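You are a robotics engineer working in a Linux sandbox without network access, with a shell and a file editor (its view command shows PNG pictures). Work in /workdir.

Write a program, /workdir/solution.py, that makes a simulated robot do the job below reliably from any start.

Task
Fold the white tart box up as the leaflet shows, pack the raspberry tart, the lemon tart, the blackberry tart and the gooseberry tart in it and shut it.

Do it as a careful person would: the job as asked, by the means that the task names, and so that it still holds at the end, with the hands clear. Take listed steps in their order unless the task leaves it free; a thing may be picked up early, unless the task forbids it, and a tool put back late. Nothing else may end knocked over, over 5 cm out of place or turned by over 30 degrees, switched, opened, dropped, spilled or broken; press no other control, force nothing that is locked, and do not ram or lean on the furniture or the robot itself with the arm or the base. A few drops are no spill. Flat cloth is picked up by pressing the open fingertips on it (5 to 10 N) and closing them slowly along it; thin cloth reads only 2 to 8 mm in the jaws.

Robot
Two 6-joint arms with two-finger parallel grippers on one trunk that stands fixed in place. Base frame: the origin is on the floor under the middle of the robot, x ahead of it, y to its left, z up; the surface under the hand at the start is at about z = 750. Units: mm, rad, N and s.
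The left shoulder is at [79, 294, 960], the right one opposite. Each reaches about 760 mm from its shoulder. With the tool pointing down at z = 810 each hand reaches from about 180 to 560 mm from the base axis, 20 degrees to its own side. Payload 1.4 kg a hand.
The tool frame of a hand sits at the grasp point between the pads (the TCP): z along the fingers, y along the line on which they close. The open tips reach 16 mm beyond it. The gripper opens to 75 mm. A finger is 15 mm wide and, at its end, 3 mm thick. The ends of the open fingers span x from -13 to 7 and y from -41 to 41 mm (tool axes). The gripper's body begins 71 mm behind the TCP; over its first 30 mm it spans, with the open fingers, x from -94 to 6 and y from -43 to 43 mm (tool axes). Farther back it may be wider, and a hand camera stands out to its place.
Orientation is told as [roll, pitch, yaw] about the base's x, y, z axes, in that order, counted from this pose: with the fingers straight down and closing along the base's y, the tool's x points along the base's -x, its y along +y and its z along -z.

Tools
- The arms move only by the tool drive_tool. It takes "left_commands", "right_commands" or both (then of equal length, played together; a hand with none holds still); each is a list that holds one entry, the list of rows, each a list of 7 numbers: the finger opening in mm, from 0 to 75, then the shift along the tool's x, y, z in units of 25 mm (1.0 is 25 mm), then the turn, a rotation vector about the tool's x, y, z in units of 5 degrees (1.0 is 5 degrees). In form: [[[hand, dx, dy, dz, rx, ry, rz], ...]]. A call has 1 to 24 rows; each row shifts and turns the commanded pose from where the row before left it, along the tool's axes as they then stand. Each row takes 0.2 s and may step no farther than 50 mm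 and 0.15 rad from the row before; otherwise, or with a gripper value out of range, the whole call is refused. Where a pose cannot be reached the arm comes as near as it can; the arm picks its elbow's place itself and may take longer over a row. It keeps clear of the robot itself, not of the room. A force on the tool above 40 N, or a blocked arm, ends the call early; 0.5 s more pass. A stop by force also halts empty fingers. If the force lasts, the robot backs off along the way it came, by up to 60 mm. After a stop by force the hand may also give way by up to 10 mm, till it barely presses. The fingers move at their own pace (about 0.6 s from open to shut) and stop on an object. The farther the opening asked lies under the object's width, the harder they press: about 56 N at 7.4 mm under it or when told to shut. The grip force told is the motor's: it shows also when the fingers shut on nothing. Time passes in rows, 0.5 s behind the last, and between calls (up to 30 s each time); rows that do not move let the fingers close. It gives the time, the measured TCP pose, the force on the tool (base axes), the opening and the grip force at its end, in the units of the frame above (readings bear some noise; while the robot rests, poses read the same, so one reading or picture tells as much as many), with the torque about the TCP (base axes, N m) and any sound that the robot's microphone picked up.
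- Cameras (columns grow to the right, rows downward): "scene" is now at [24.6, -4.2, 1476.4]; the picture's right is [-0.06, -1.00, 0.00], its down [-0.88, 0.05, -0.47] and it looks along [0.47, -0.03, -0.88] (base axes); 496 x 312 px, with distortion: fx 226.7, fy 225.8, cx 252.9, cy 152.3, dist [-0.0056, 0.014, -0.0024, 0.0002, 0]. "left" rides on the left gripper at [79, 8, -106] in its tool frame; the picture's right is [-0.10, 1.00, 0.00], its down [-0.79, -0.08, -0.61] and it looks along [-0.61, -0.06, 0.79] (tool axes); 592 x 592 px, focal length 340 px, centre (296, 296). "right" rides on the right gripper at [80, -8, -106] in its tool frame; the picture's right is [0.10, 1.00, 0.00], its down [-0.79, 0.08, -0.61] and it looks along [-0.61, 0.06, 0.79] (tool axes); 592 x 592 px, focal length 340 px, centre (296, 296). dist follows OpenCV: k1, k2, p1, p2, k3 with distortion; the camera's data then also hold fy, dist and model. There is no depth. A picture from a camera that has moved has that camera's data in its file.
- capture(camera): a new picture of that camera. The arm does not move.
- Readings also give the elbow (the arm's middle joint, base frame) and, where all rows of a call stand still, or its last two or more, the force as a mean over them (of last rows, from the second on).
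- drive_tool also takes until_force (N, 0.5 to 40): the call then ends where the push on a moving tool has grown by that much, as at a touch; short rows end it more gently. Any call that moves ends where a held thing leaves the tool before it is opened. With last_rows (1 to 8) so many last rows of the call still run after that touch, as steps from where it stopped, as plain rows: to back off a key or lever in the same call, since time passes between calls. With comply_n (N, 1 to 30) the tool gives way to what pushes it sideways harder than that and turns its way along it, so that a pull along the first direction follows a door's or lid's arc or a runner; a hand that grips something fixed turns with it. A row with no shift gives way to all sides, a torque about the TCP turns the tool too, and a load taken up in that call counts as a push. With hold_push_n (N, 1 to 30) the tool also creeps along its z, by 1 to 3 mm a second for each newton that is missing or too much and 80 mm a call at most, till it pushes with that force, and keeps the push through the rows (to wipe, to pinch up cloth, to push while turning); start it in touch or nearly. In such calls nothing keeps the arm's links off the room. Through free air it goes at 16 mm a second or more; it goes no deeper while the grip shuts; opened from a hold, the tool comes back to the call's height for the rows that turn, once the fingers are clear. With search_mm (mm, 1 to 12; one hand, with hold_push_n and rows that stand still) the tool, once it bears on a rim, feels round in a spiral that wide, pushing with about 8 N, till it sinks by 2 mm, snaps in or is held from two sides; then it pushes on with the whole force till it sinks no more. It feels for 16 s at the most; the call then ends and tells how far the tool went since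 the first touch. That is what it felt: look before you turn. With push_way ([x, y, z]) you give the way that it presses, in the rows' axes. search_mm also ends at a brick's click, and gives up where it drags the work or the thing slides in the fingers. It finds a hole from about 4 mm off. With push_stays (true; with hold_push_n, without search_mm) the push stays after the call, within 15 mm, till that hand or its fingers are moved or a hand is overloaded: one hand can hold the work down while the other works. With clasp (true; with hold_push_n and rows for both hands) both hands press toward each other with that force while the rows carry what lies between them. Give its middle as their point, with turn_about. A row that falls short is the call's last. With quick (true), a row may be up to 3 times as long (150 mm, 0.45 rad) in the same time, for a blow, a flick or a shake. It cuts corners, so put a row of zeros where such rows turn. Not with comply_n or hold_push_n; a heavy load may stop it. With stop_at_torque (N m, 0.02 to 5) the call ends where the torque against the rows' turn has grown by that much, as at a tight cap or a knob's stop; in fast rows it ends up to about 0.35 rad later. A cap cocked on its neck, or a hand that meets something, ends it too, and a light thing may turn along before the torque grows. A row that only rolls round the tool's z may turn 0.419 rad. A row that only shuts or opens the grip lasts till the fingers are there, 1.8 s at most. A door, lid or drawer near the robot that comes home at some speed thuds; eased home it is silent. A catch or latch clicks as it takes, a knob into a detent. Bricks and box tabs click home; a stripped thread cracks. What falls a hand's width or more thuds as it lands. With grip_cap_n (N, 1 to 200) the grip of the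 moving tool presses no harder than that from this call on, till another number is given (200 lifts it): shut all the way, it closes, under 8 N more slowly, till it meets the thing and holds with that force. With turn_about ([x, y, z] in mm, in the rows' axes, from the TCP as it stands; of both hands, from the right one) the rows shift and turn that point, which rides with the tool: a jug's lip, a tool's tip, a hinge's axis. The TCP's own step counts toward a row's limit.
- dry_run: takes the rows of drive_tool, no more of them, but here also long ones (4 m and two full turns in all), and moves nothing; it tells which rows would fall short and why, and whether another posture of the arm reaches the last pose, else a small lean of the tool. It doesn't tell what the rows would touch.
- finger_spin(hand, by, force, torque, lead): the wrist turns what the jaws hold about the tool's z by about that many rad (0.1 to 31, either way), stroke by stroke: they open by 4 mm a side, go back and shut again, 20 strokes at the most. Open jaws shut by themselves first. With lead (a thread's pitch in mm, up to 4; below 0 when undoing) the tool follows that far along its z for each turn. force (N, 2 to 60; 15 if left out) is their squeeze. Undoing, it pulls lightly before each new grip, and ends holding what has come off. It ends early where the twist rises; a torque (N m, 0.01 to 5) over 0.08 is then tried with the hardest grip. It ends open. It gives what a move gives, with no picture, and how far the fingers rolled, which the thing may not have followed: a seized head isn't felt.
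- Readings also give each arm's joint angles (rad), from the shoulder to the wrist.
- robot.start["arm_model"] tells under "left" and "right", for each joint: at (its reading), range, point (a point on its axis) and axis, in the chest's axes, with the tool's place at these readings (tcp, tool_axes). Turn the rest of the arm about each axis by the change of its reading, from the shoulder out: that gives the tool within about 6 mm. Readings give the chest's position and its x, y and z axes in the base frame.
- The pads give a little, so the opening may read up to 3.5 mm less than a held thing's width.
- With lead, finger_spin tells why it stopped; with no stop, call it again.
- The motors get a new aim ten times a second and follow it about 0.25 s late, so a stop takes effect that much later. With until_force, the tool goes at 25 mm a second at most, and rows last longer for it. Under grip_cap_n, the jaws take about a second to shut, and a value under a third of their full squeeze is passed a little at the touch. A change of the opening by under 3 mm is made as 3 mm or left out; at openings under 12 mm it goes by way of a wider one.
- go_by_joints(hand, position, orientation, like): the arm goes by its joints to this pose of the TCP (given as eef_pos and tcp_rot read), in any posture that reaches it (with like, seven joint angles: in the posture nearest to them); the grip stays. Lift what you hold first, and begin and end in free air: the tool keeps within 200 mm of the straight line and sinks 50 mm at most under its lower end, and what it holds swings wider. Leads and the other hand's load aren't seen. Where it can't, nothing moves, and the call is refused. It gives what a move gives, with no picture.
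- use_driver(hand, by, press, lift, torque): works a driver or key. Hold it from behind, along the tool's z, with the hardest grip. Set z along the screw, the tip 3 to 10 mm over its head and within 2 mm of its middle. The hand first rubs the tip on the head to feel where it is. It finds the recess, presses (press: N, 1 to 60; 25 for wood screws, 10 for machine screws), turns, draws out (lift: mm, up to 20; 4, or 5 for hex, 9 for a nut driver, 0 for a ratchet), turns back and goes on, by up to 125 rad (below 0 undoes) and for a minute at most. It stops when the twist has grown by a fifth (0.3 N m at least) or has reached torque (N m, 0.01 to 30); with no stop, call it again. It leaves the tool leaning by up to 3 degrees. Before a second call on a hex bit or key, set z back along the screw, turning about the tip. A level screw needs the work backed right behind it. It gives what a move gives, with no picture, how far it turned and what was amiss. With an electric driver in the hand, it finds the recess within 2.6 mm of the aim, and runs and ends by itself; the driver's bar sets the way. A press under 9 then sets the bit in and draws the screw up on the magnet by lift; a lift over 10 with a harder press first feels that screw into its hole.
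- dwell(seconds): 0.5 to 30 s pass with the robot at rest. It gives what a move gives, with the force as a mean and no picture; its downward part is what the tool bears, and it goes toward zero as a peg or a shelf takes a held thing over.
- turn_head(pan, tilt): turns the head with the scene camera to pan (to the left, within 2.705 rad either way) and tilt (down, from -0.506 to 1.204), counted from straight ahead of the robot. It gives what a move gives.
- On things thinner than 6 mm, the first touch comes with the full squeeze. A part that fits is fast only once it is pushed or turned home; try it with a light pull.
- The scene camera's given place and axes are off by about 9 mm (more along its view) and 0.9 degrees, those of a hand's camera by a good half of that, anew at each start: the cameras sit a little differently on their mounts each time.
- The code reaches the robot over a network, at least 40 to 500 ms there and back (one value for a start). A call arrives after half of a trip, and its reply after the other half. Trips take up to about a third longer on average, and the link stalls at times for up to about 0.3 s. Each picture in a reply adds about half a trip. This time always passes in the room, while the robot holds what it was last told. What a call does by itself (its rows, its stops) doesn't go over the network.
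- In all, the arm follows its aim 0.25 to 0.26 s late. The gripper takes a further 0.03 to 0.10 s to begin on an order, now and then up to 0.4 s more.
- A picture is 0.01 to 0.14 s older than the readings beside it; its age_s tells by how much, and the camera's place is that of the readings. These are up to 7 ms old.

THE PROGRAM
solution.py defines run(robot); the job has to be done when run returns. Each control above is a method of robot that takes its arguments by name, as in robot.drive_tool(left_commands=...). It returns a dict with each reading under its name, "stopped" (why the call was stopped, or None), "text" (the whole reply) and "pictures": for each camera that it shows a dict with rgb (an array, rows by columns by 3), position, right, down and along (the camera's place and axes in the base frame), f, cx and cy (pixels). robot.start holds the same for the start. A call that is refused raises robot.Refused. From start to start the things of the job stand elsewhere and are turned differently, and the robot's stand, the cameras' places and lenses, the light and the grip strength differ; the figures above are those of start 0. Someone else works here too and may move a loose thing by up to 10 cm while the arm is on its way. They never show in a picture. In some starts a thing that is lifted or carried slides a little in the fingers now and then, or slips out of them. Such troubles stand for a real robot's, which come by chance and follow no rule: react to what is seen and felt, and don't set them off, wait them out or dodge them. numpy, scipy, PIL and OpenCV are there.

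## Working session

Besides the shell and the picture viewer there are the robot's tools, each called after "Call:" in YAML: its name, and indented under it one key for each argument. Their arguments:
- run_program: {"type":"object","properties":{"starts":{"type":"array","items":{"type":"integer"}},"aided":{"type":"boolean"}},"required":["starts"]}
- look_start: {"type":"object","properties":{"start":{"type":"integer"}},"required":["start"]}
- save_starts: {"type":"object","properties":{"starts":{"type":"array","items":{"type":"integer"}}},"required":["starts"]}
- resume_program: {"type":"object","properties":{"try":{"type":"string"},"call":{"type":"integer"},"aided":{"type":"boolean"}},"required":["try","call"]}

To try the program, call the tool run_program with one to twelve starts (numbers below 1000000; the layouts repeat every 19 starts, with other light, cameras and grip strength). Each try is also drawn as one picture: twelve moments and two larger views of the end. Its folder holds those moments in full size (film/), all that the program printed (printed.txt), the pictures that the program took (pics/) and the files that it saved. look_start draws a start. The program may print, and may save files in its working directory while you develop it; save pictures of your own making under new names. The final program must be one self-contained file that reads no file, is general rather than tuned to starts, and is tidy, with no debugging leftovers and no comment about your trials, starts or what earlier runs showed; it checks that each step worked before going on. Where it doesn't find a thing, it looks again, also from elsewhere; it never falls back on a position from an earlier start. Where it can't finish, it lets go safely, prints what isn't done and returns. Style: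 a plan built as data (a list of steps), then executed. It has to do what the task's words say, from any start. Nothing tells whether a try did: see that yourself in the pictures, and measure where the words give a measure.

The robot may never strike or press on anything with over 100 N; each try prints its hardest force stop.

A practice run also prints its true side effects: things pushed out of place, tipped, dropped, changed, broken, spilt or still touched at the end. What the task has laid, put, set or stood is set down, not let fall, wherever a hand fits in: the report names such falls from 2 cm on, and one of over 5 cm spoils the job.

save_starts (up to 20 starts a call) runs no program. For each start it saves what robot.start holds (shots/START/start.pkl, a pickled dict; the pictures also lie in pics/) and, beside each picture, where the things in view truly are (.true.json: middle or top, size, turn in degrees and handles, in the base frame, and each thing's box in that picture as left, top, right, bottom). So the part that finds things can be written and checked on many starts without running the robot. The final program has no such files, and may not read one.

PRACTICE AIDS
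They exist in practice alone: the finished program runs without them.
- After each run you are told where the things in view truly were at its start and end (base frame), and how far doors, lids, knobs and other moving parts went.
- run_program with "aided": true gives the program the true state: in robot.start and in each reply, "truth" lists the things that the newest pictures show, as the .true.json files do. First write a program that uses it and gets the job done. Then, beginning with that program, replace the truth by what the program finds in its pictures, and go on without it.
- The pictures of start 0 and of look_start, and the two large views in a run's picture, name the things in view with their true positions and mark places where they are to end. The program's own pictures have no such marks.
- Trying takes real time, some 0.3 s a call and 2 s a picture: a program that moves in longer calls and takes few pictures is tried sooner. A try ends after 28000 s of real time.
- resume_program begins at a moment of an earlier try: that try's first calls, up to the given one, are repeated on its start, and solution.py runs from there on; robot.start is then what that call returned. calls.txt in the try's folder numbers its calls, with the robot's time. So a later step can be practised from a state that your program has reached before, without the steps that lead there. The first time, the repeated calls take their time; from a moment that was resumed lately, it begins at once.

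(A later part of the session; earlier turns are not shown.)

```bash
cd /workdir; grep -n "dwell\|^==\|^!\|best_place\|choose\|see_lid" runs/106_start9/log.txt | cut -d: -f2- | cut -c1-170 | head -70
```

```text
== 8 start the near wing #265 t684 B[372,-111,-12] BW34 FBe87 FFe90 FS91 FW90 IW98 NBe87 NFe90 NS91 WT81
* best_place [384,-100,-9]->[425,-170,20] hint(410, -170, 12) worth[19] space50 4s
* choose right comfort67 cost0 near side al0 lean0 f-1 
* choose right comfort21 cost1 near wing al5 lean-24 f1 
 #280 dwell B[461,-175,11]z774 BW29 FBe87 FFe90 FS91 FW90 IW98 LID10 NBe87 NFe90 NS90 NW94 WT81
== 9 fold the near wing in #285 t745 B[422,-192,18] BW36 FBe87 FFe90 FS91 FW90 IW98 NBe87 NFe90 NS90 NW54 WT81
* best_place [432,-175,20]->[455,-175,-58] hint(440, -200, -58) worth[19] space55 6s
* choose right comfort62 cost0 near side al0 lean0 f-1 
* choose right comfort34 cost2 near wing al5 lean-36 f-1 
 #300 dwell B[458,-214,-64]z781 BW29 FBe87 FFe90 FS91 FW90 IW98 LID17 NBe87 NFe90 NS90 NW155 WT81
== 10 start the far wing #305 t805 B[447,-198,-60] BW32 FBe87 FFe90 FS91 FW90 IW98 LID3 NBe87 NFe90 NS90 NW87 WT81
* best_place [460,-180,-58]->[440,-150,-70] hint(410, -150, -70) worth[18] space37 11s
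* choose right comfort43 cost0 near side al0 lean0 f-1 
* choose right comfort20 cost2 far wing al-5 lean48 f1 
 #320 dwell B[429,-151,-70] BW30 FBe87 FFe90 FS91 FW90 FWg105 IW98 LID5 NBe87 NFe90 NS90 NW87 WT81
== 11 fold the far wing in #325 t869 B[437,-173,-74] BW31 FBe87 FFe90 FS91 FW90 FWg60 IW98 LID4 NBe87 NFe90 NS90 NW87 WT81
* best_place [445,-155,-72]->[445,-155,-72] hint(410, -160, -70) worth[16] space39 
* choose right comfort25 cost4 far wing al-30 lean24 f1 
 #331 dwell B[424,-155,-68]z788 BW29 FBe87 FFe90 FS91 FW90 FWg155 IW98 LID29 NBe87 NFe90 NS90 NW87 WT81
== 12 fold the flap in #336 t904 B[436,-171,-73] BW30 FBe87 FFe90 FS91 FW90 FWg88 IW98 LID8 NBe87 NFe90 NS90 NW85 WT81
* best_place [447,-153,-70]->[410,-130,0] hint(410, -130, 0) worth[19] space70 6s
* choose right comfort35 cost0 near side al0 lean0 f-1 
* choose right comfort32 cost1 flap al0 lean36 f1 
 #352 dwell B[392,-137,1]z761 BW29 FBe87 FFe90 FL99 FS91 FW90 FWg88 IW98 LID13 NBe87 NFe90 NS91 NW85 WT81
== 13 set the box ready #357 t965 B[401,-143,0] BW30 FBe87 FFe90 FL54 FS91 FW90 FWg88 IW98 LID10 NBe87 NFe90 NS91 NW85 WT81
* best_place [421,-132,1]->[365,-55,8] hint(410, -130, 0) worth[19,19,19,20,20,20,17,20] space10 10s
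* choose right comfort69 cost0 near side al0 lean0 f-1 
== 14 pack the raspberry tart #367 t995 B[354,-69,6] BW30 FBe87 FFe90 FL54 FS91 FW90 FWg88 IW98 LID10 NBe87 NFe90 NS91 NW85 WT81
== 15 pack the lemon tart #389 t1044 B[354,-69,6] BW30 FBe87 FFe90 FL54 FS91 FW90 FWg88 IW98 LID10 NBe87 NFe90 NS91 NW85 WT81
== 16 pack the blackberry tart #412 t1093 B[354,-69,6] BW30 FBe87 FFe90 FL54 FS91 FW90 FWg88 IW98 LID10 NBe87 NFe90 NS91 NW85 WT81
== 17 pack the gooseberry tart #434 t1139 B[354,-69,6] BW30 FBe87 FFe90 FL54 FS91 FW90 FWg88 IW98 LID10 NBe87 NFe90 NS91 NW85 WT81
== 18 see that all four are in #457 t1188 B[354,-69,6] BW30 FBe87 FFe90 FL54 FS91 FW90 FWg88 IW98 LID10 NBe87 NFe90 NS91 NW85 WT81
* choose left comfort22 cost0 z[0,0,-100] x[87,50,0] at[3,2,142] 
== 19 shut the lid #461 t1196 B[354,-69,6] BW30 FBe87 FFe90 FL54 FS91 FW90 FWg88 IW98 LID10 NBe87 NFe90 NS91 NW85 WT81
* see_lid [30,10,58] B[354,-69,6] BW30 FBe87 FFe90 FL54 FS91 FW90 FWg88 IW98 LID10 NBe87 NFe90 NS91 NW85 WT81
* choose left comfort87 cost0 z[0,-42,-91] x[-100,0,0] at[0,60,115] 
!! shut the lid: a wing has caught on the box's side
! travel gap right 4
* see_lid [48,33,51] B[363,-60,10] FBe88 FFe90 FL90 FS91 FW90 FWg88 IW98 LID79 NBe88 NFe90 NS90 NW83 WT81
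* best_place [382,-67,12]->[380,-300,-42] hint(440, -200, -58) worth[-4] space-20 8s
* choose right comfort64 cost1 near side al20 lean0 f-1 
* choose right comfort-2 cost4 near wing al5 lean-48 f-1 
!! shut the lid: the near wing is not in the jaws
! travel gap right -10
! travel gap right -9
! travel gap right -9
! travel gap right -11
* see_lid [86,94,94] B[372,-312,-43] BW11 FBe88 FFe90 FL59 FS91 FW90 FWg88 IW98 LID40 NBe88 NFe90 NS90 NW84 WT81
* choose left comfort61 cost9 z[71,-30,-64] x[-71,-30,-64] at[0,60,115] 
! travel gap left -39
!#511  left hand out of reach, approached as far as the arm can: row 22 (row 22: the arm would meet the other arm; short by 9.0 mm and 0.017 rad)
!! shut the lid: the left arm is in the robot's own way
!! CRASH 
== end #511 t1348 B[372,-312,-43] BW11 FBe88 FFe90 FL59 FS91 FW90 FWg88 IW98 LID40 NBe88 NFe90 NS90 NW84 WT81
```

```bash
cd /workdir; ./N 106 466 500 | cut -c1-170;  ./N 106 326 336 | grep "^#" | cut -c1-150
```

```text
#466 r g[-175,-325,180] e[-2,-1,3] w75 G0 F[-3,2,-2] B[354,-69,6] BW30 FBe87 FFe90 FL54 FS91 FW90 FWg88 IW98 LID10 NBe87 NFe90 NS91 NW85 WT81
#467 l g[0,111,64] e[1,5,-7] w50 G0 F[0,0,2]
= #468 hand r15 share1.00 len428 moved[-2,-1,1] err[4,13,3] cam[0,0,-1] BW=17/30
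#469 l g[0,96,34] e[3,1,-3] w50 G0 F[-3,2,3]
#470 r g[-32,-305,109] e[-3,0,0] w0 G41 F[-1,0,1]
#472 r g[0,-24,168] e[-1,-2,1] w0 G41 F[-1,-2,3] BW90 LID30
#473 r g[0,-3,132] e[10,-3,13] w0 G40 F[0,-6,5] B[364,-61,8] BW91 LID41 NS90 NW84
#475 r g[-32,-305,109] e[1,-5,0] w0 G41 F[1,4,2] B[364,-63,8] LID17 NBe88 NW83
!! shut the lid: a wing has caught on the box's side
#476 l g[6,100,28] e[4,1,-1] w64 G0 F[-3,2,2] B[364,-64,8]
#477 l g[5,137,78] e[5,-1,-1] w64 G0 F[-1,-1,-2]
#478 r g[-33,-308,111] e[0,-3,0] w60 G0 F[2,1,1]
#479 r g[-62,-340,147] e[0,-6,-9] w60 G0 F[1,-2,-3]
#480 l g[-58,470,180] e[7,3,-4] w75 G0 F[0,1,-2] BW43 FBe88
#481 r g[-178,-321,180] e[-1,0,1] w75 G0 F[2,-3,1]
= #482 scene r140 share0.97 len2412 moved[25,5,0] err[19,13,1] cam[0,0,3] FS=99/91 BW=32/43 LID=28/17 FWg=81/88 FL=63/54
#483 r g[0,-162,213] e[-4,-4,3] w75 G0 F[-5,0,-1] BW54 FL56 LID21
= #484 hand r20 share1.00 len344 moved[-10,6,0] err[9,20,1] cam[1,0,0] BW=82/54 LID=27/21 FWg=80/88 FL=52/56
#485 r g[-195,-330,180] e[-1,-4,0] w75 G0 F[4,-2,1] BW43 LID17
! travel gap right 4
#487 r g[-26,-119,172] e[-5,-9,5] w75 G0 F[-1,-2,5] B[363,-60,10] BW2 FL91 LID78
= #488 hand r45 share0.83 len812 moved[-1,-8,3] err[19,-7,2] cam[0,0,-3] BW=48/1 LID=33/79 FWg=81/88 FL=51/90
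* see_lid [48,33,51] FL90 LID79
* best_place [382,-67,12]->[380,-300,-42] hint(440, -200, -58) worth[-4] space-20 8s
* choose right comfort64 cost1 near side al20 lean0 f-1
#489 r g[-85,20,91] e[-1,-5,5] w56 G0 F[0,0,2] B[347,-63,8] BW11
= #490 hand r25 share0.97 len468 moved[-25,13,-3] err[10,10,2] cam[1,-1,-1] BW=41/11 LID=33/79 FWg=81/88 FL=51/90
#491 r g[-85,20,36] e[0,-4,3] w56 G0 F[-1,0,2]
#492 r g[-86,20,36] e[1,-2,2] w2 G53 F[4,3,2] B[348,-63,7] NS89
#493 r g[-56,-167,36] e[2,-4,1] w2 G53 F[-3,0,0] B[372,-311,-44]z754 LID40
#494 r g[-85,20,36] e[4,-2,1] w2 G53 F[-3,-3,1] B[372,-312,-44] NS90
#495 r g[-84,20,91] e[2,-1,1] w40 G0 F[0,0,-3]
= #496 hand r40 share1.00 len356 moved[7,0,0] err[15,12,2] cam[0,0,0] BW=48/11 LID=33/40 FWg=81/88 FL=51/90
* choose right comfort-2 cost4 near wing al5 lean-48 f-1
#497 r g[-92,-84,181] e[3,5,-6] w72 G0 F[-1,1,-2] FL59
= #498 hand r25 share0.87 len516 moved[-12,-18,0] err[3,-6,2] cam[0,1,1] BW=33/11 LID=33/40 FWg=81/88 FL=51/59
#499 r g[-86,-114,135] e[0,-4,2] w72 G0 F[-1,0,2]
#500 r g[-86,-114,135] e[1,-3,1] w0 G36 F[2,2,0] B[372,-312,-43] NW84
!! shut the lid: the near wing is not in the jaws
#326 r g[107,-170,138] e[3,0,-1] w71 G0 F[-2,-4,-1] B[437,-173,-74] BW31 FBe87 FFe90 FS91 FW90 FWg60 IW98 LID4 NBe87 NFe90 NS90 NW87 WT81
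#328 r g[95,-178,85] e[0,-1,1] w71 G0 F[1,-1,2]
#329 r g[87,-177,87] e[1,-1,0] w2 G53 F[2,4,-2] B[437,-173,-73] BW30 FWg76
#330 r g[57,-186,73] e[-1,6,4] w3 G53 F[-7,24,23] B[425,-155,-68]z786 BW29 FWg155 LID28
#331 dwell B[424,-155,-68]z788 LID29
#332 r g[82,-176,88] e[3,-1,0] w2 G53 F[-1,-4,0] B[437,-174,-73]z756 BW28 FWg89 LID8 NW85
#333 r g[82,-176,88] e[2,-1,0] w2 G53 F[1,1,0] B[436,-172,-73]z756 FWg88
#334 r g[82,-167,142] e[4,1,-1] w30 G0 F[0,0,-2] B[436,-171,-73] BW30
#335 r g[15,-152,203] e[4,-1,0] w74 G0 F[1,0,-2]
```

View /workdir/runs/106_start9/film.png

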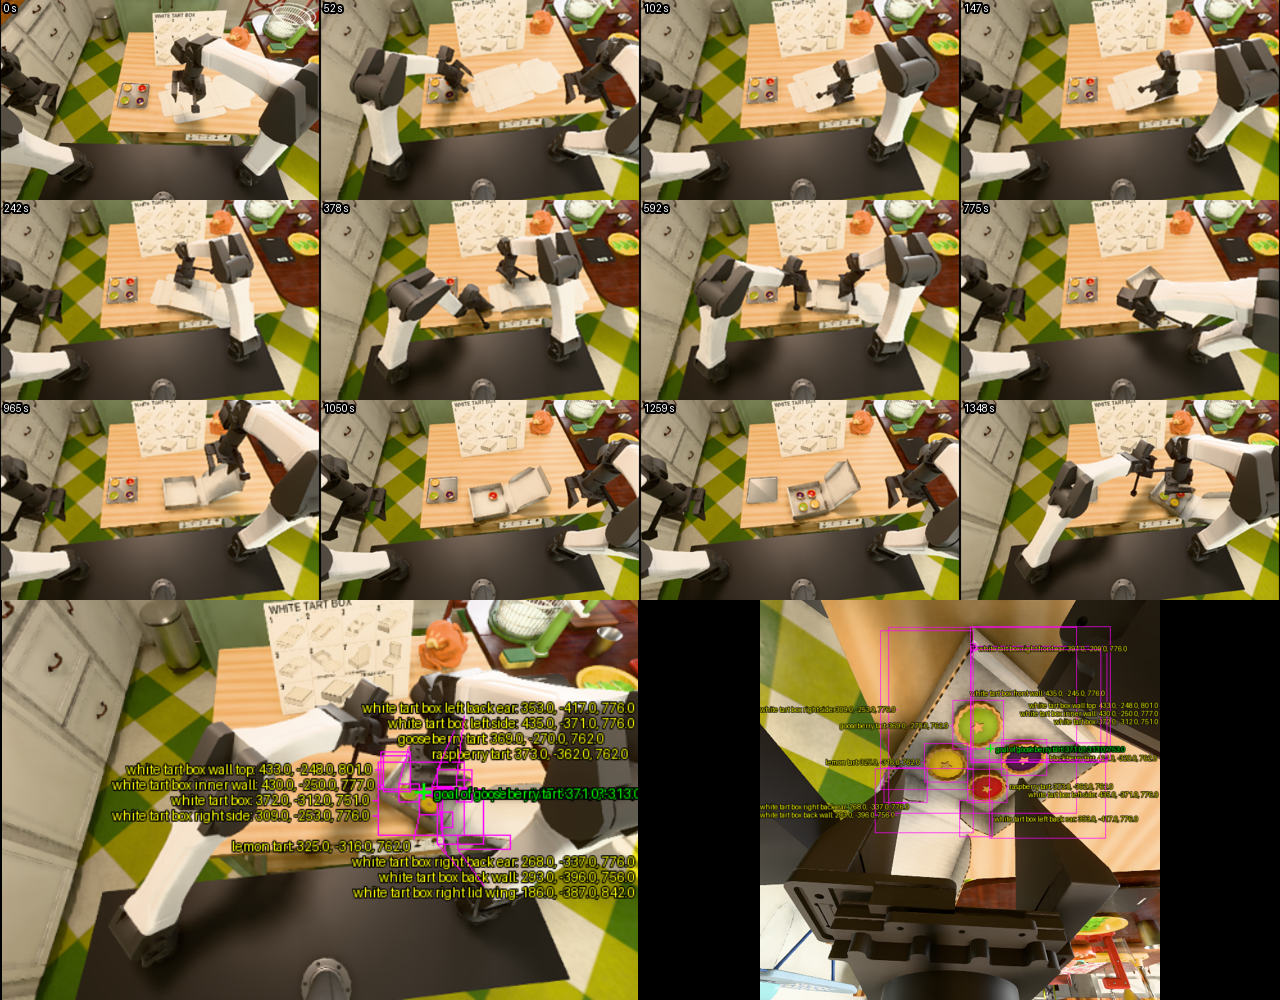

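```bash
cd /workdir; wc -l fin/*; cat fin/9_plan*; ./L 106 '^ #' 150
```

```text
   238 fin/1_chain.py
   137 fin/2_card.py
   324 fin/3_vision.py
   130 fin/4_room.py
   126 fin/5_arm.py
   283 fin/6_rig.py
   221 fin/7_holds.py
   742 fin/8_steps.py
    77 fin/9_plan.py
  2278 total
# ---------------------------------------------------------------- the plan

# wanted: the least angles that creases must keep for the step to count; moved: the creases that it may leave anywhere.
Step = namedtuple("Step", "name action arguments wanted moved", defaults=[(), {}, ()])
EARS = ("far front ear", "far back ear", "near back ear", "near front ear")
PLAN = [
    Step("find the blank and the tarts", find_things),
    Step("learn the arms' errors", calibrate),
    Step("stand one side up", stand_sides, (1,), moved=SIDES),
    Step("stand the other side up", stand_sides, (2,), moved=SIDES),
    Step("turn the four ears in", fold_ears, (EARS,), dict.fromkeys(EARS, 60)),
    Step("raise the front wall", tip_box, ("front wall", 78, 96, 35, (390, -275, 5)), {"front wall": 24}),
    Step("lock the inner wall", hem, moved=("front wall", "wall top", "inner wall")),
    Step("raise the back wall", tip_box, ("back wall", 90, 90, 30, (380, -100, -10)), {"back wall": 18}),
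    Step("start the near wing", fold_flap, ("near wing", 105, (410, -170, 12)), {"near wing": 40}),
    Step("fold the near wing in", fold_wing_in, ("near wing",), {"near wing": 84}),
    Step("start the far wing", fold_flap, ("far wing", 105, (410, -150, -70)), {"far wing": 40}),
    Step("fold the far wing in", fold_wing_in, ("far wing",), {"far wing": 84}),
    Step("fold the flap in", fold_flap, ("flap", 96, SHUTTING_PLACE), {"flap": 44}),
    Step("set the box ready", make_ready),
    *(Step(f"pack the {name} tart", pack, (name,)) for name in FILLINGS),
    Step("see that all four are in", check_tarts),
    Step("shut the lid", shut_lid, (), {"back wall": 80, "lid": 84, "flap": 80}),
]


def let_go(rig):
    """Opens the hands where they are and draws them back into free air."""
    for hand, arm in rig.arms.items():
        arm.holding = False
        if not rig.is_parked(hand):
            with suppress(Trouble):
                pose = rig.where(hand)
                wide = pose.but(width=min(max(pose.width + 14, 60), 75))
                rig.go(hand, pose.but(width=pose.width + 14), wide, rest=3, cap=200)
                rig.go(hand, wide.back(45), wide.back(45).but(shift=25 * EZ), speed=10)


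def recover(rig, step):
    """Lets go and looks how things stand; says whether that has become clear."""
    let_go(rig)
    names = [name for name in (*step.wanted, *step.moved) if name not in SIDES + EARS or rig.shape[name] < 77]
    unsure = {name: (-22 if name in EARS else 0, 102) for name in names}
    with suppress(Trouble):
        if rig.tints:
            rig.survey(unsure)
            rig.inspect(unsure, 20, 6)
        return True
    return False


def carry_out(rig, step):
    """Tries a step until it is seen to have worked; says whether it has."""
    for attempt in range(5):
        rig.attempt = attempt
        try:
            step.action(rig, *step.arguments)
        except Trouble as trouble:
            print(f"{step.name}: {trouble}")
            if not (recover(rig, step) and step.wanted):
                continue
        if all(rig.shape[name] >= least - 2 * attempt for name, least in step.wanted.items()):
            return True
    return False


def run(robot):
    rig = Rig(robot)
    for i, step in enumerate(PLAN):
        if not carry_out(rig, step):
            let_go(rig)
            print("Not done:", "; ".join(rest.name for rest in PLAN[i:]))
            break
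    else:
        print("The box is folded, packed and shut.")
    with suppress(Trouble):
        rig.park(*HANDS)
--- 106_start9
== 8 start the near wing #265 t684 B[372,-111,-12] BW34 FBe87 FFe90 FS91 FW90 IW98 NBe87 NFe90 NS91 WT81
* best_place [384,-100,-9]->[425,-170,20] hint(410, -170, 12) worth[19] space50 4s
* choose right comfort67 cost0 near side al0 lean0 f-1 
= #267 hand r25 share0.83 len340 moved[0,12,-2] err[12,23,0] cam[0,0,4]
= #273 hand r40 share0.97 len300 moved[3,-1,1] err[12,24,3] cam[0,0,2]
* choose right comfort21 cost1 near wing al5 lean-24 f1 
= #276 hand r25 share1.00 len728 moved[7,-2,0] err[19,22,3] cam[0,0,-1]
= #285 hand r45 share0.99 len1332 moved[-3,-3,-1] err[10,17,2] cam[0,0,2] NW=57/54
== 9 fold the near wing in #285 t745 B[422,-192,18] BW36 FBe87 FFe90 FS91 FW90 IW98 NBe87 NFe90 NS90 NW54 WT81
* best_place [432,-175,20]->[455,-175,-58] hint(440, -200, -58) worth[19] space55 6s
* choose right comfort62 cost0 near side al0 lean0 f-1 
= #287 hand r25 share0.91 len312 moved[2,3,0] err[13,20,2] cam[0,0,1]
= #294 hand r40 share0.97 len264 moved[6,-3,1] err[17,17,3] cam[0,0,1]
* choose right comfort34 cost2 near wing al5 lean-36 f-1 
= #296 hand r25 share0.99 len956 moved[-2,1,0] err[15,18,3] cam[0,0,1]
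= #305 hand r45 share0.97 len1248 moved[1,-3,-1] err[13,18,2] cam[0,0,4] NW=87/87
== 10 start the far wing #305 t805 B[447,-198,-60] BW32 FBe87 FFe90 FS91 FW90 IW98 LID3 NBe87 NFe90 NS90 NW87 WT81
* best_place [460,-180,-58]->[440,-150,-70] hint(410, -150, -70) worth[18] space37 11s
* choose right comfort43 cost0 near side al0 lean0 f-1 
= #307 hand r25 share0.99 len272 moved[2,-4,0] err[15,14,2] cam[0,0,1]
= #313 hand r40 share1.00 len276 moved[4,-3,0] err[15,13,2] cam[0,0,1]
* choose right comfort20 cost2 far wing al-5 lean48 f1 
= #316 hand r25 share0.99 len1396 moved[-1,3,-1] err[14,16,1] cam[0,0,0]
= #325 hand r45 share1.00 len1444 moved[2,-5,-1] err[8,18,2] cam[0,0,4] FWg=62/60
== 11 fold the far wing in #325 t869 B[437,-173,-74] BW31 FBe87 FFe90 FS91 FW90 FWg60 IW98 LID4 NBe87 NFe90 NS90 NW87 WT81
* best_place [445,-155,-72]->[445,-155,-72] hint(410, -160, -70) worth[16] space39 
* choose right comfort25 cost4 far wing al-30 lean24 f1 
= #327 hand r25 share0.99 len1168 moved[-1,1,0] err[7,18,3] cam[0,0,0]
= #336 hand r45 share0.98 len1228 moved[3,2,1] err[11,18,3] cam[0,0,0] FWg=92/88
== 12 fold the flap in #336 t904 B[436,-171,-73] BW30 FBe87 FFe90 FS91 FW90 FWg88 IW98 LID8 NBe87 NFe90 NS90 NW85 WT81
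* best_place [447,-153,-70]->[410,-130,0] hint(410, -130, 0) worth[19] space70 6s
* choose right comfort35 cost0 near side al0 lean0 f-1 
= #338 hand r25 share0.93 len352 moved[-2,-3,0] err[10,16,2] cam[0,0,-1]
= #345 hand r40 share0.93 len344 moved[6,3,0] err[12,14,2] cam[0,0,-1]
* choose right comfort32 cost1 flap al0 lean36 f1 
= #348 hand r25 share0.91 len356 moved[-3,5,1] err[9,19,4] cam[0,0,1]
= #357 hand r45 share0.97 len1740 moved[-3,-6,0] err[8,16,2] cam[0,0,5] FL=88/54
== 13 set the box ready #357 t965 B[401,-143,0] BW30 FBe87 FFe90 FL54 FS91 FW90 FWg88 IW98 LID10 NBe87 NFe90 NS91 NW85 WT81
= #359 scene r140 share0.97 len2504 moved[12,-5,0] err[20,11,1] cam[0,0,2] FL=88/54
* find_tarts r[-1,17] l[-7,15] b[-2,14] g[-5,12] sheet[478,204] 
* best_place [421,-132,1]->[365,-55,8] hint(410, -130, 0) worth[19,19,19,20,20,20,17,20] space10 10s
* choose right comfort69 cost0 near side al0 lean0 f-1 
= #361 hand r25 share0.94 len348 moved[-7,4,0] err[13,15,2] cam[0,0,1] FL=88/54
= #367 hand r40 share0.94 len328 moved[0,5,0] err[11,19,2] cam[0,0,0] FL=88/54
== 14 pack the raspberry tart #367 t995 B[354,-69,6] BW30 FBe87 FFe90 FL54 FS91 FW90 FWg88 IW98 LID10 NBe87 NFe90 NS91 NW85 WT81
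= #369 scene r140 share0.96 len2224 moved[4,-9,0] err[14,10,2] cam[0,0,2] FL=88/54
* find_tarts r[-1,17] l[-4,15] b[-2,14] g[-5,12] sheet[478,203] 
= #371 hand r45 share0.92 len1344 moved[-12,6,0] err[2,16,2] cam[0,0,7] FL=89/54
* best_route left comfort4 cost2 z[0,0,-100] x[97,26,0] at[37,-35,12] 
* spot_tarts r[173,186]/[171,185,13] l[185,270]/[183,270,13] b[90,197]/[86,197,13] 
* spot_tarts r[173,186]/[171,185,13] l[185,270]/[183,270,13] b[90,197]/[86,197,13] 
= #383 hand r15 share0.99 len872 moved[3,-1,0] err[5,15,1] cam[0,0,2] BW=24/30 FL=89/54
* spot_tarts r[34,-37]/[32,-34,12] 
== 15 pack the lemon tart #389 t1044 B[354,-69,6] BW30 FBe87 FFe90 FL54 FS91 FW90 FWg88 IW98 LID10 NBe87 NFe90 NS91 NW85 WT81
= #391 scene r140 share0.96 len2192 moved[10,-6,0] err[15,9,2] cam[0,0,2] BW=24/30 FL=89/54
* find_tarts r[8,14] l[-4,15] b[-2,14] g[-5,12] sheet[482,198] 
= #393 hand r45 share0.96 len1428 moved[-12,6,0] err[3,16,2] cam[0,0,1] FL=89/54
* best_route left comfort4 cost1 z[0,0,-100] x[-71,-71,0] at[-36,-38,12] 
* spot_tarts l[181,269]/[183,270,13] g[98,283]/[98,282,13] 
* spot_tarts l[182,270]/[183,270,13] g[99,282]/[98,282,13] 
= #406 hand r15 share0.94 len708 moved[3,0,0] err[6,15,1] cam[0,0,0] FL=89/54
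* spot_tarts r[32,-37]/[32,-34,12] l[-32,-37]/[-33,-34,12] 
== 16 pack the blackberry tart #412 t1093 B[354,-69,6] BW30 FBe87 FFe90 FL54 FS91 FW90 FWg88 IW98 LID10 NBe87 NFe90 NS91 NW85 WT81
= #414 scene r140 share0.95 len2160 moved[11,-7,0] err[17,8,2] cam[0,0,2] FL=89/54
* find_tarts r[8,14] l[8,12] b[-2,14] g[-5,12] sheet[491,208] 
= #416 hand r45 share1.00 len1472 moved[-12,8,0] err[5,17,1] cam[0,0,1] FL=89/54
* best_route left comfort6 cost1 z[0,0,-100] x[71,71,0] at[36,34,12] 
* spot_tarts b[84,198]/[86,197,13] g[94,280]/[98,282,13] 
* spot_tarts b[83,197]/[86,197,13] g[93,282]/[98,282,13] 
= #428 hand r15 share0.98 len728 moved[3,-7,0] err[8,10,1] cam[0,1,4] FL=89/54
* spot_tarts r[31,-31]/[32,-34,12] l[-35,-30]/[-33,-34,12] b[37,32]/[37,27,12] 
== 17 pack the gooseberry tart #434 t1139 B[354,-69,6] BW30 FBe87 FFe90 FL54 FS91 FW90 FWg88 IW98 LID10 NBe87 NFe90 NS91 NW85 WT81
= #436 scene r140 share0.96 len2088 moved[10,-3,0] err[18,7,2] cam[0,0,2] FL=89/54
* find_tarts r[8,14] l[8,12] b[7,15] g[-5,12] sheet[482,203] 
= #438 hand r45 share0.96 len1164 moved[-12,6,0] err[6,13,1] cam[0,0,2] FL=89/54
* best_route left comfort4 cost0 z[0,0,-100] x[-87,50,0] at[-37,34,12] 
* spot_tarts g[92,287]/[98,282,13] 
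* spot_tarts g[92,287]/[98,282,13] 
= #451 hand r15 share0.98 len576 moved[0,-2,0] err[6,11,2] cam[0,0,0] FL=89/54
* spot_tarts r[32,-33]/[32,-34,12] l[-31,-34]/[-33,-35,12] b[35,30]/[37,27,12] g[-34,30]/[-33,29,12] 
== 18 see that all four are in #457 t1188 B[354,-69,6] BW30 FBe87 FFe90 FL54 FS91 FW90 FWg88 IW98 LID10 NBe87 NFe90 NS91 NW85 WT81
= #459 hand r45 share1.00 len896 moved[1,0,0] err[7,11,1] cam[0,0,1] FL=89/54
* choose left comfort22 cost0 z[0,0,-100] x[87,50,0] at[3,2,142] 
* spot_tarts r[30,-33]/[32,-34,12] l[-34,-34]/[-33,-35,12] b[36,28]/[37,27,12] g[-36,29]/[-33,29,12] 
== 19 shut the lid #461 t1196 B[354,-69,6] BW30 FBe87 FFe90 FL54 FS91 FW90 FWg88 IW98 LID10 NBe87 NFe90 NS91 NW85 WT81
= #465 hand r45 share0.98 len1320 moved[-10,2,-1] err[6,14,2] cam[0,0,2] BW=30/30 LID=10/10
* see_lid [30,10,58] B[354,-69,6] BW30 FBe87 FFe90 FL54 FS91 FW90 FWg88 IW98 LID10 NBe87 NFe90 NS91 NW85 WT81
* choose left comfort87 cost0 z[0,-42,-91] x[-100,0,0] at[0,60,115] 
* beside right comfort24 cost0 z[64,45,-62] x[-54,84,5] at[0,16,109] gap34 
* beside left comfort35 cost3 z[0,-84,-54] x[0,54,-84] at[0,96,34] gap95 
* beside right comfort63 cost0 z[0,42,-91] x[0,-91,-42] at[0,-97,38] gap80 
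= #468 hand r15 share1.00 len428 moved[-2,-1,1] err[4,13,3] cam[0,0,-1] BW=17/30
!! shut the lid: a wing has caught on the box's side
= #482 scene r140 share0.97 len2412 moved[25,5,0] err[19,13,1] cam[0,0,3] FS=99/91 BW=32/43 LID=28/17 FWg=81/88 FL=63/54
= #484 hand r20 share1.00 len344 moved[-10,6,0] err[9,20,1] cam[1,0,0] BW=82/54 LID=27/21 FWg=80/88 FL=52/56
! travel gap right 4
= #488 hand r45 share0.83 len812 moved[-1,-8,3] err[19,-7,2] cam[0,0,-3] BW=48/1 LID=33/79 FWg=81/88 FL=51/90
* see_lid [48,33,51] B[363,-60,10] FBe88 FFe90 FL90 FS91 FW90 FWg88 IW98 LID79 NBe88 NFe90 NS90 NW83 WT81
* best_place [382,-67,12]->[380,-300,-42] hint(440, -200, -58) worth[-4] space-20 8s
* choose right comfort64 cost1 near side al20 lean0 f-1 
= #490 hand r25 share0.97 len468 moved[-25,13,-3] err[10,10,2] cam[1,-1,-1] BW=41/11 LID=33/79 FWg=81/88 FL=51/90
= #496 hand r40 share1.00 len356 moved[7,0,0] err[15,12,2] cam[0,0,0] BW=48/11 LID=33/40 FWg=81/88 FL=51/90
* choose right comfort-2 cost4 near wing al5 lean-48 f-1 
= #498 hand r25 share0.87 len516 moved[-12,-18,0] err[3,-6,2] cam[0,1,1] BW=33/11 LID=33/40 FWg=81/88 FL=51/59
!! shut the lid: the near wing is not in the jaws
! travel gap right -10
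= #504 scene r140 share0.96 len1104 moved[18,18,1] err[21,12,2] cam[0,0,1] BW=99/11 LID=3/40 FWg=81/88 FL=100/59
! travel gap right -9
= #506 hand r20 share0.97 len804 moved[-5,-2,0] err[15,10,2] cam[0,0,3] BW=29/11 LID=3/40 FWg=80/88 FL=98/59
! travel gap right -9
! travel gap right -11
= #510 hand r45 share0.86 len920 moved[-4,5,1] err[8,19,3] cam[0,0,-1] BW=86/11 LID=94/40 FWg=80/88 FL=94/59
* see_lid [86,94,94] B[372,-312,-43] BW11 FBe88 FFe90 FL59 FS91 FW90 FWg88 IW98 LID40 NBe88 NFe90 NS90 NW84 WT81
* choose left comfort61 cost9 z[71,-30,-64] x[-71,-30,-64] at[0,60,115] 
! travel gap left -39
!#511  left hand out of reach, approached as far as the arm can: row 22 (row 22: the arm would meet the other arm; short by 9.0 mm and 0.017 rad)
!! shut the lid: the left arm is in the robot's own way
!! CRASH 
== end #511 t1348 B[372,-312,-43] BW11 FBe88 FFe90 FL59 FS91 FW90 FWg88 IW98 LID40 NBe88 NFe90 NS90 NW84 WT81
```

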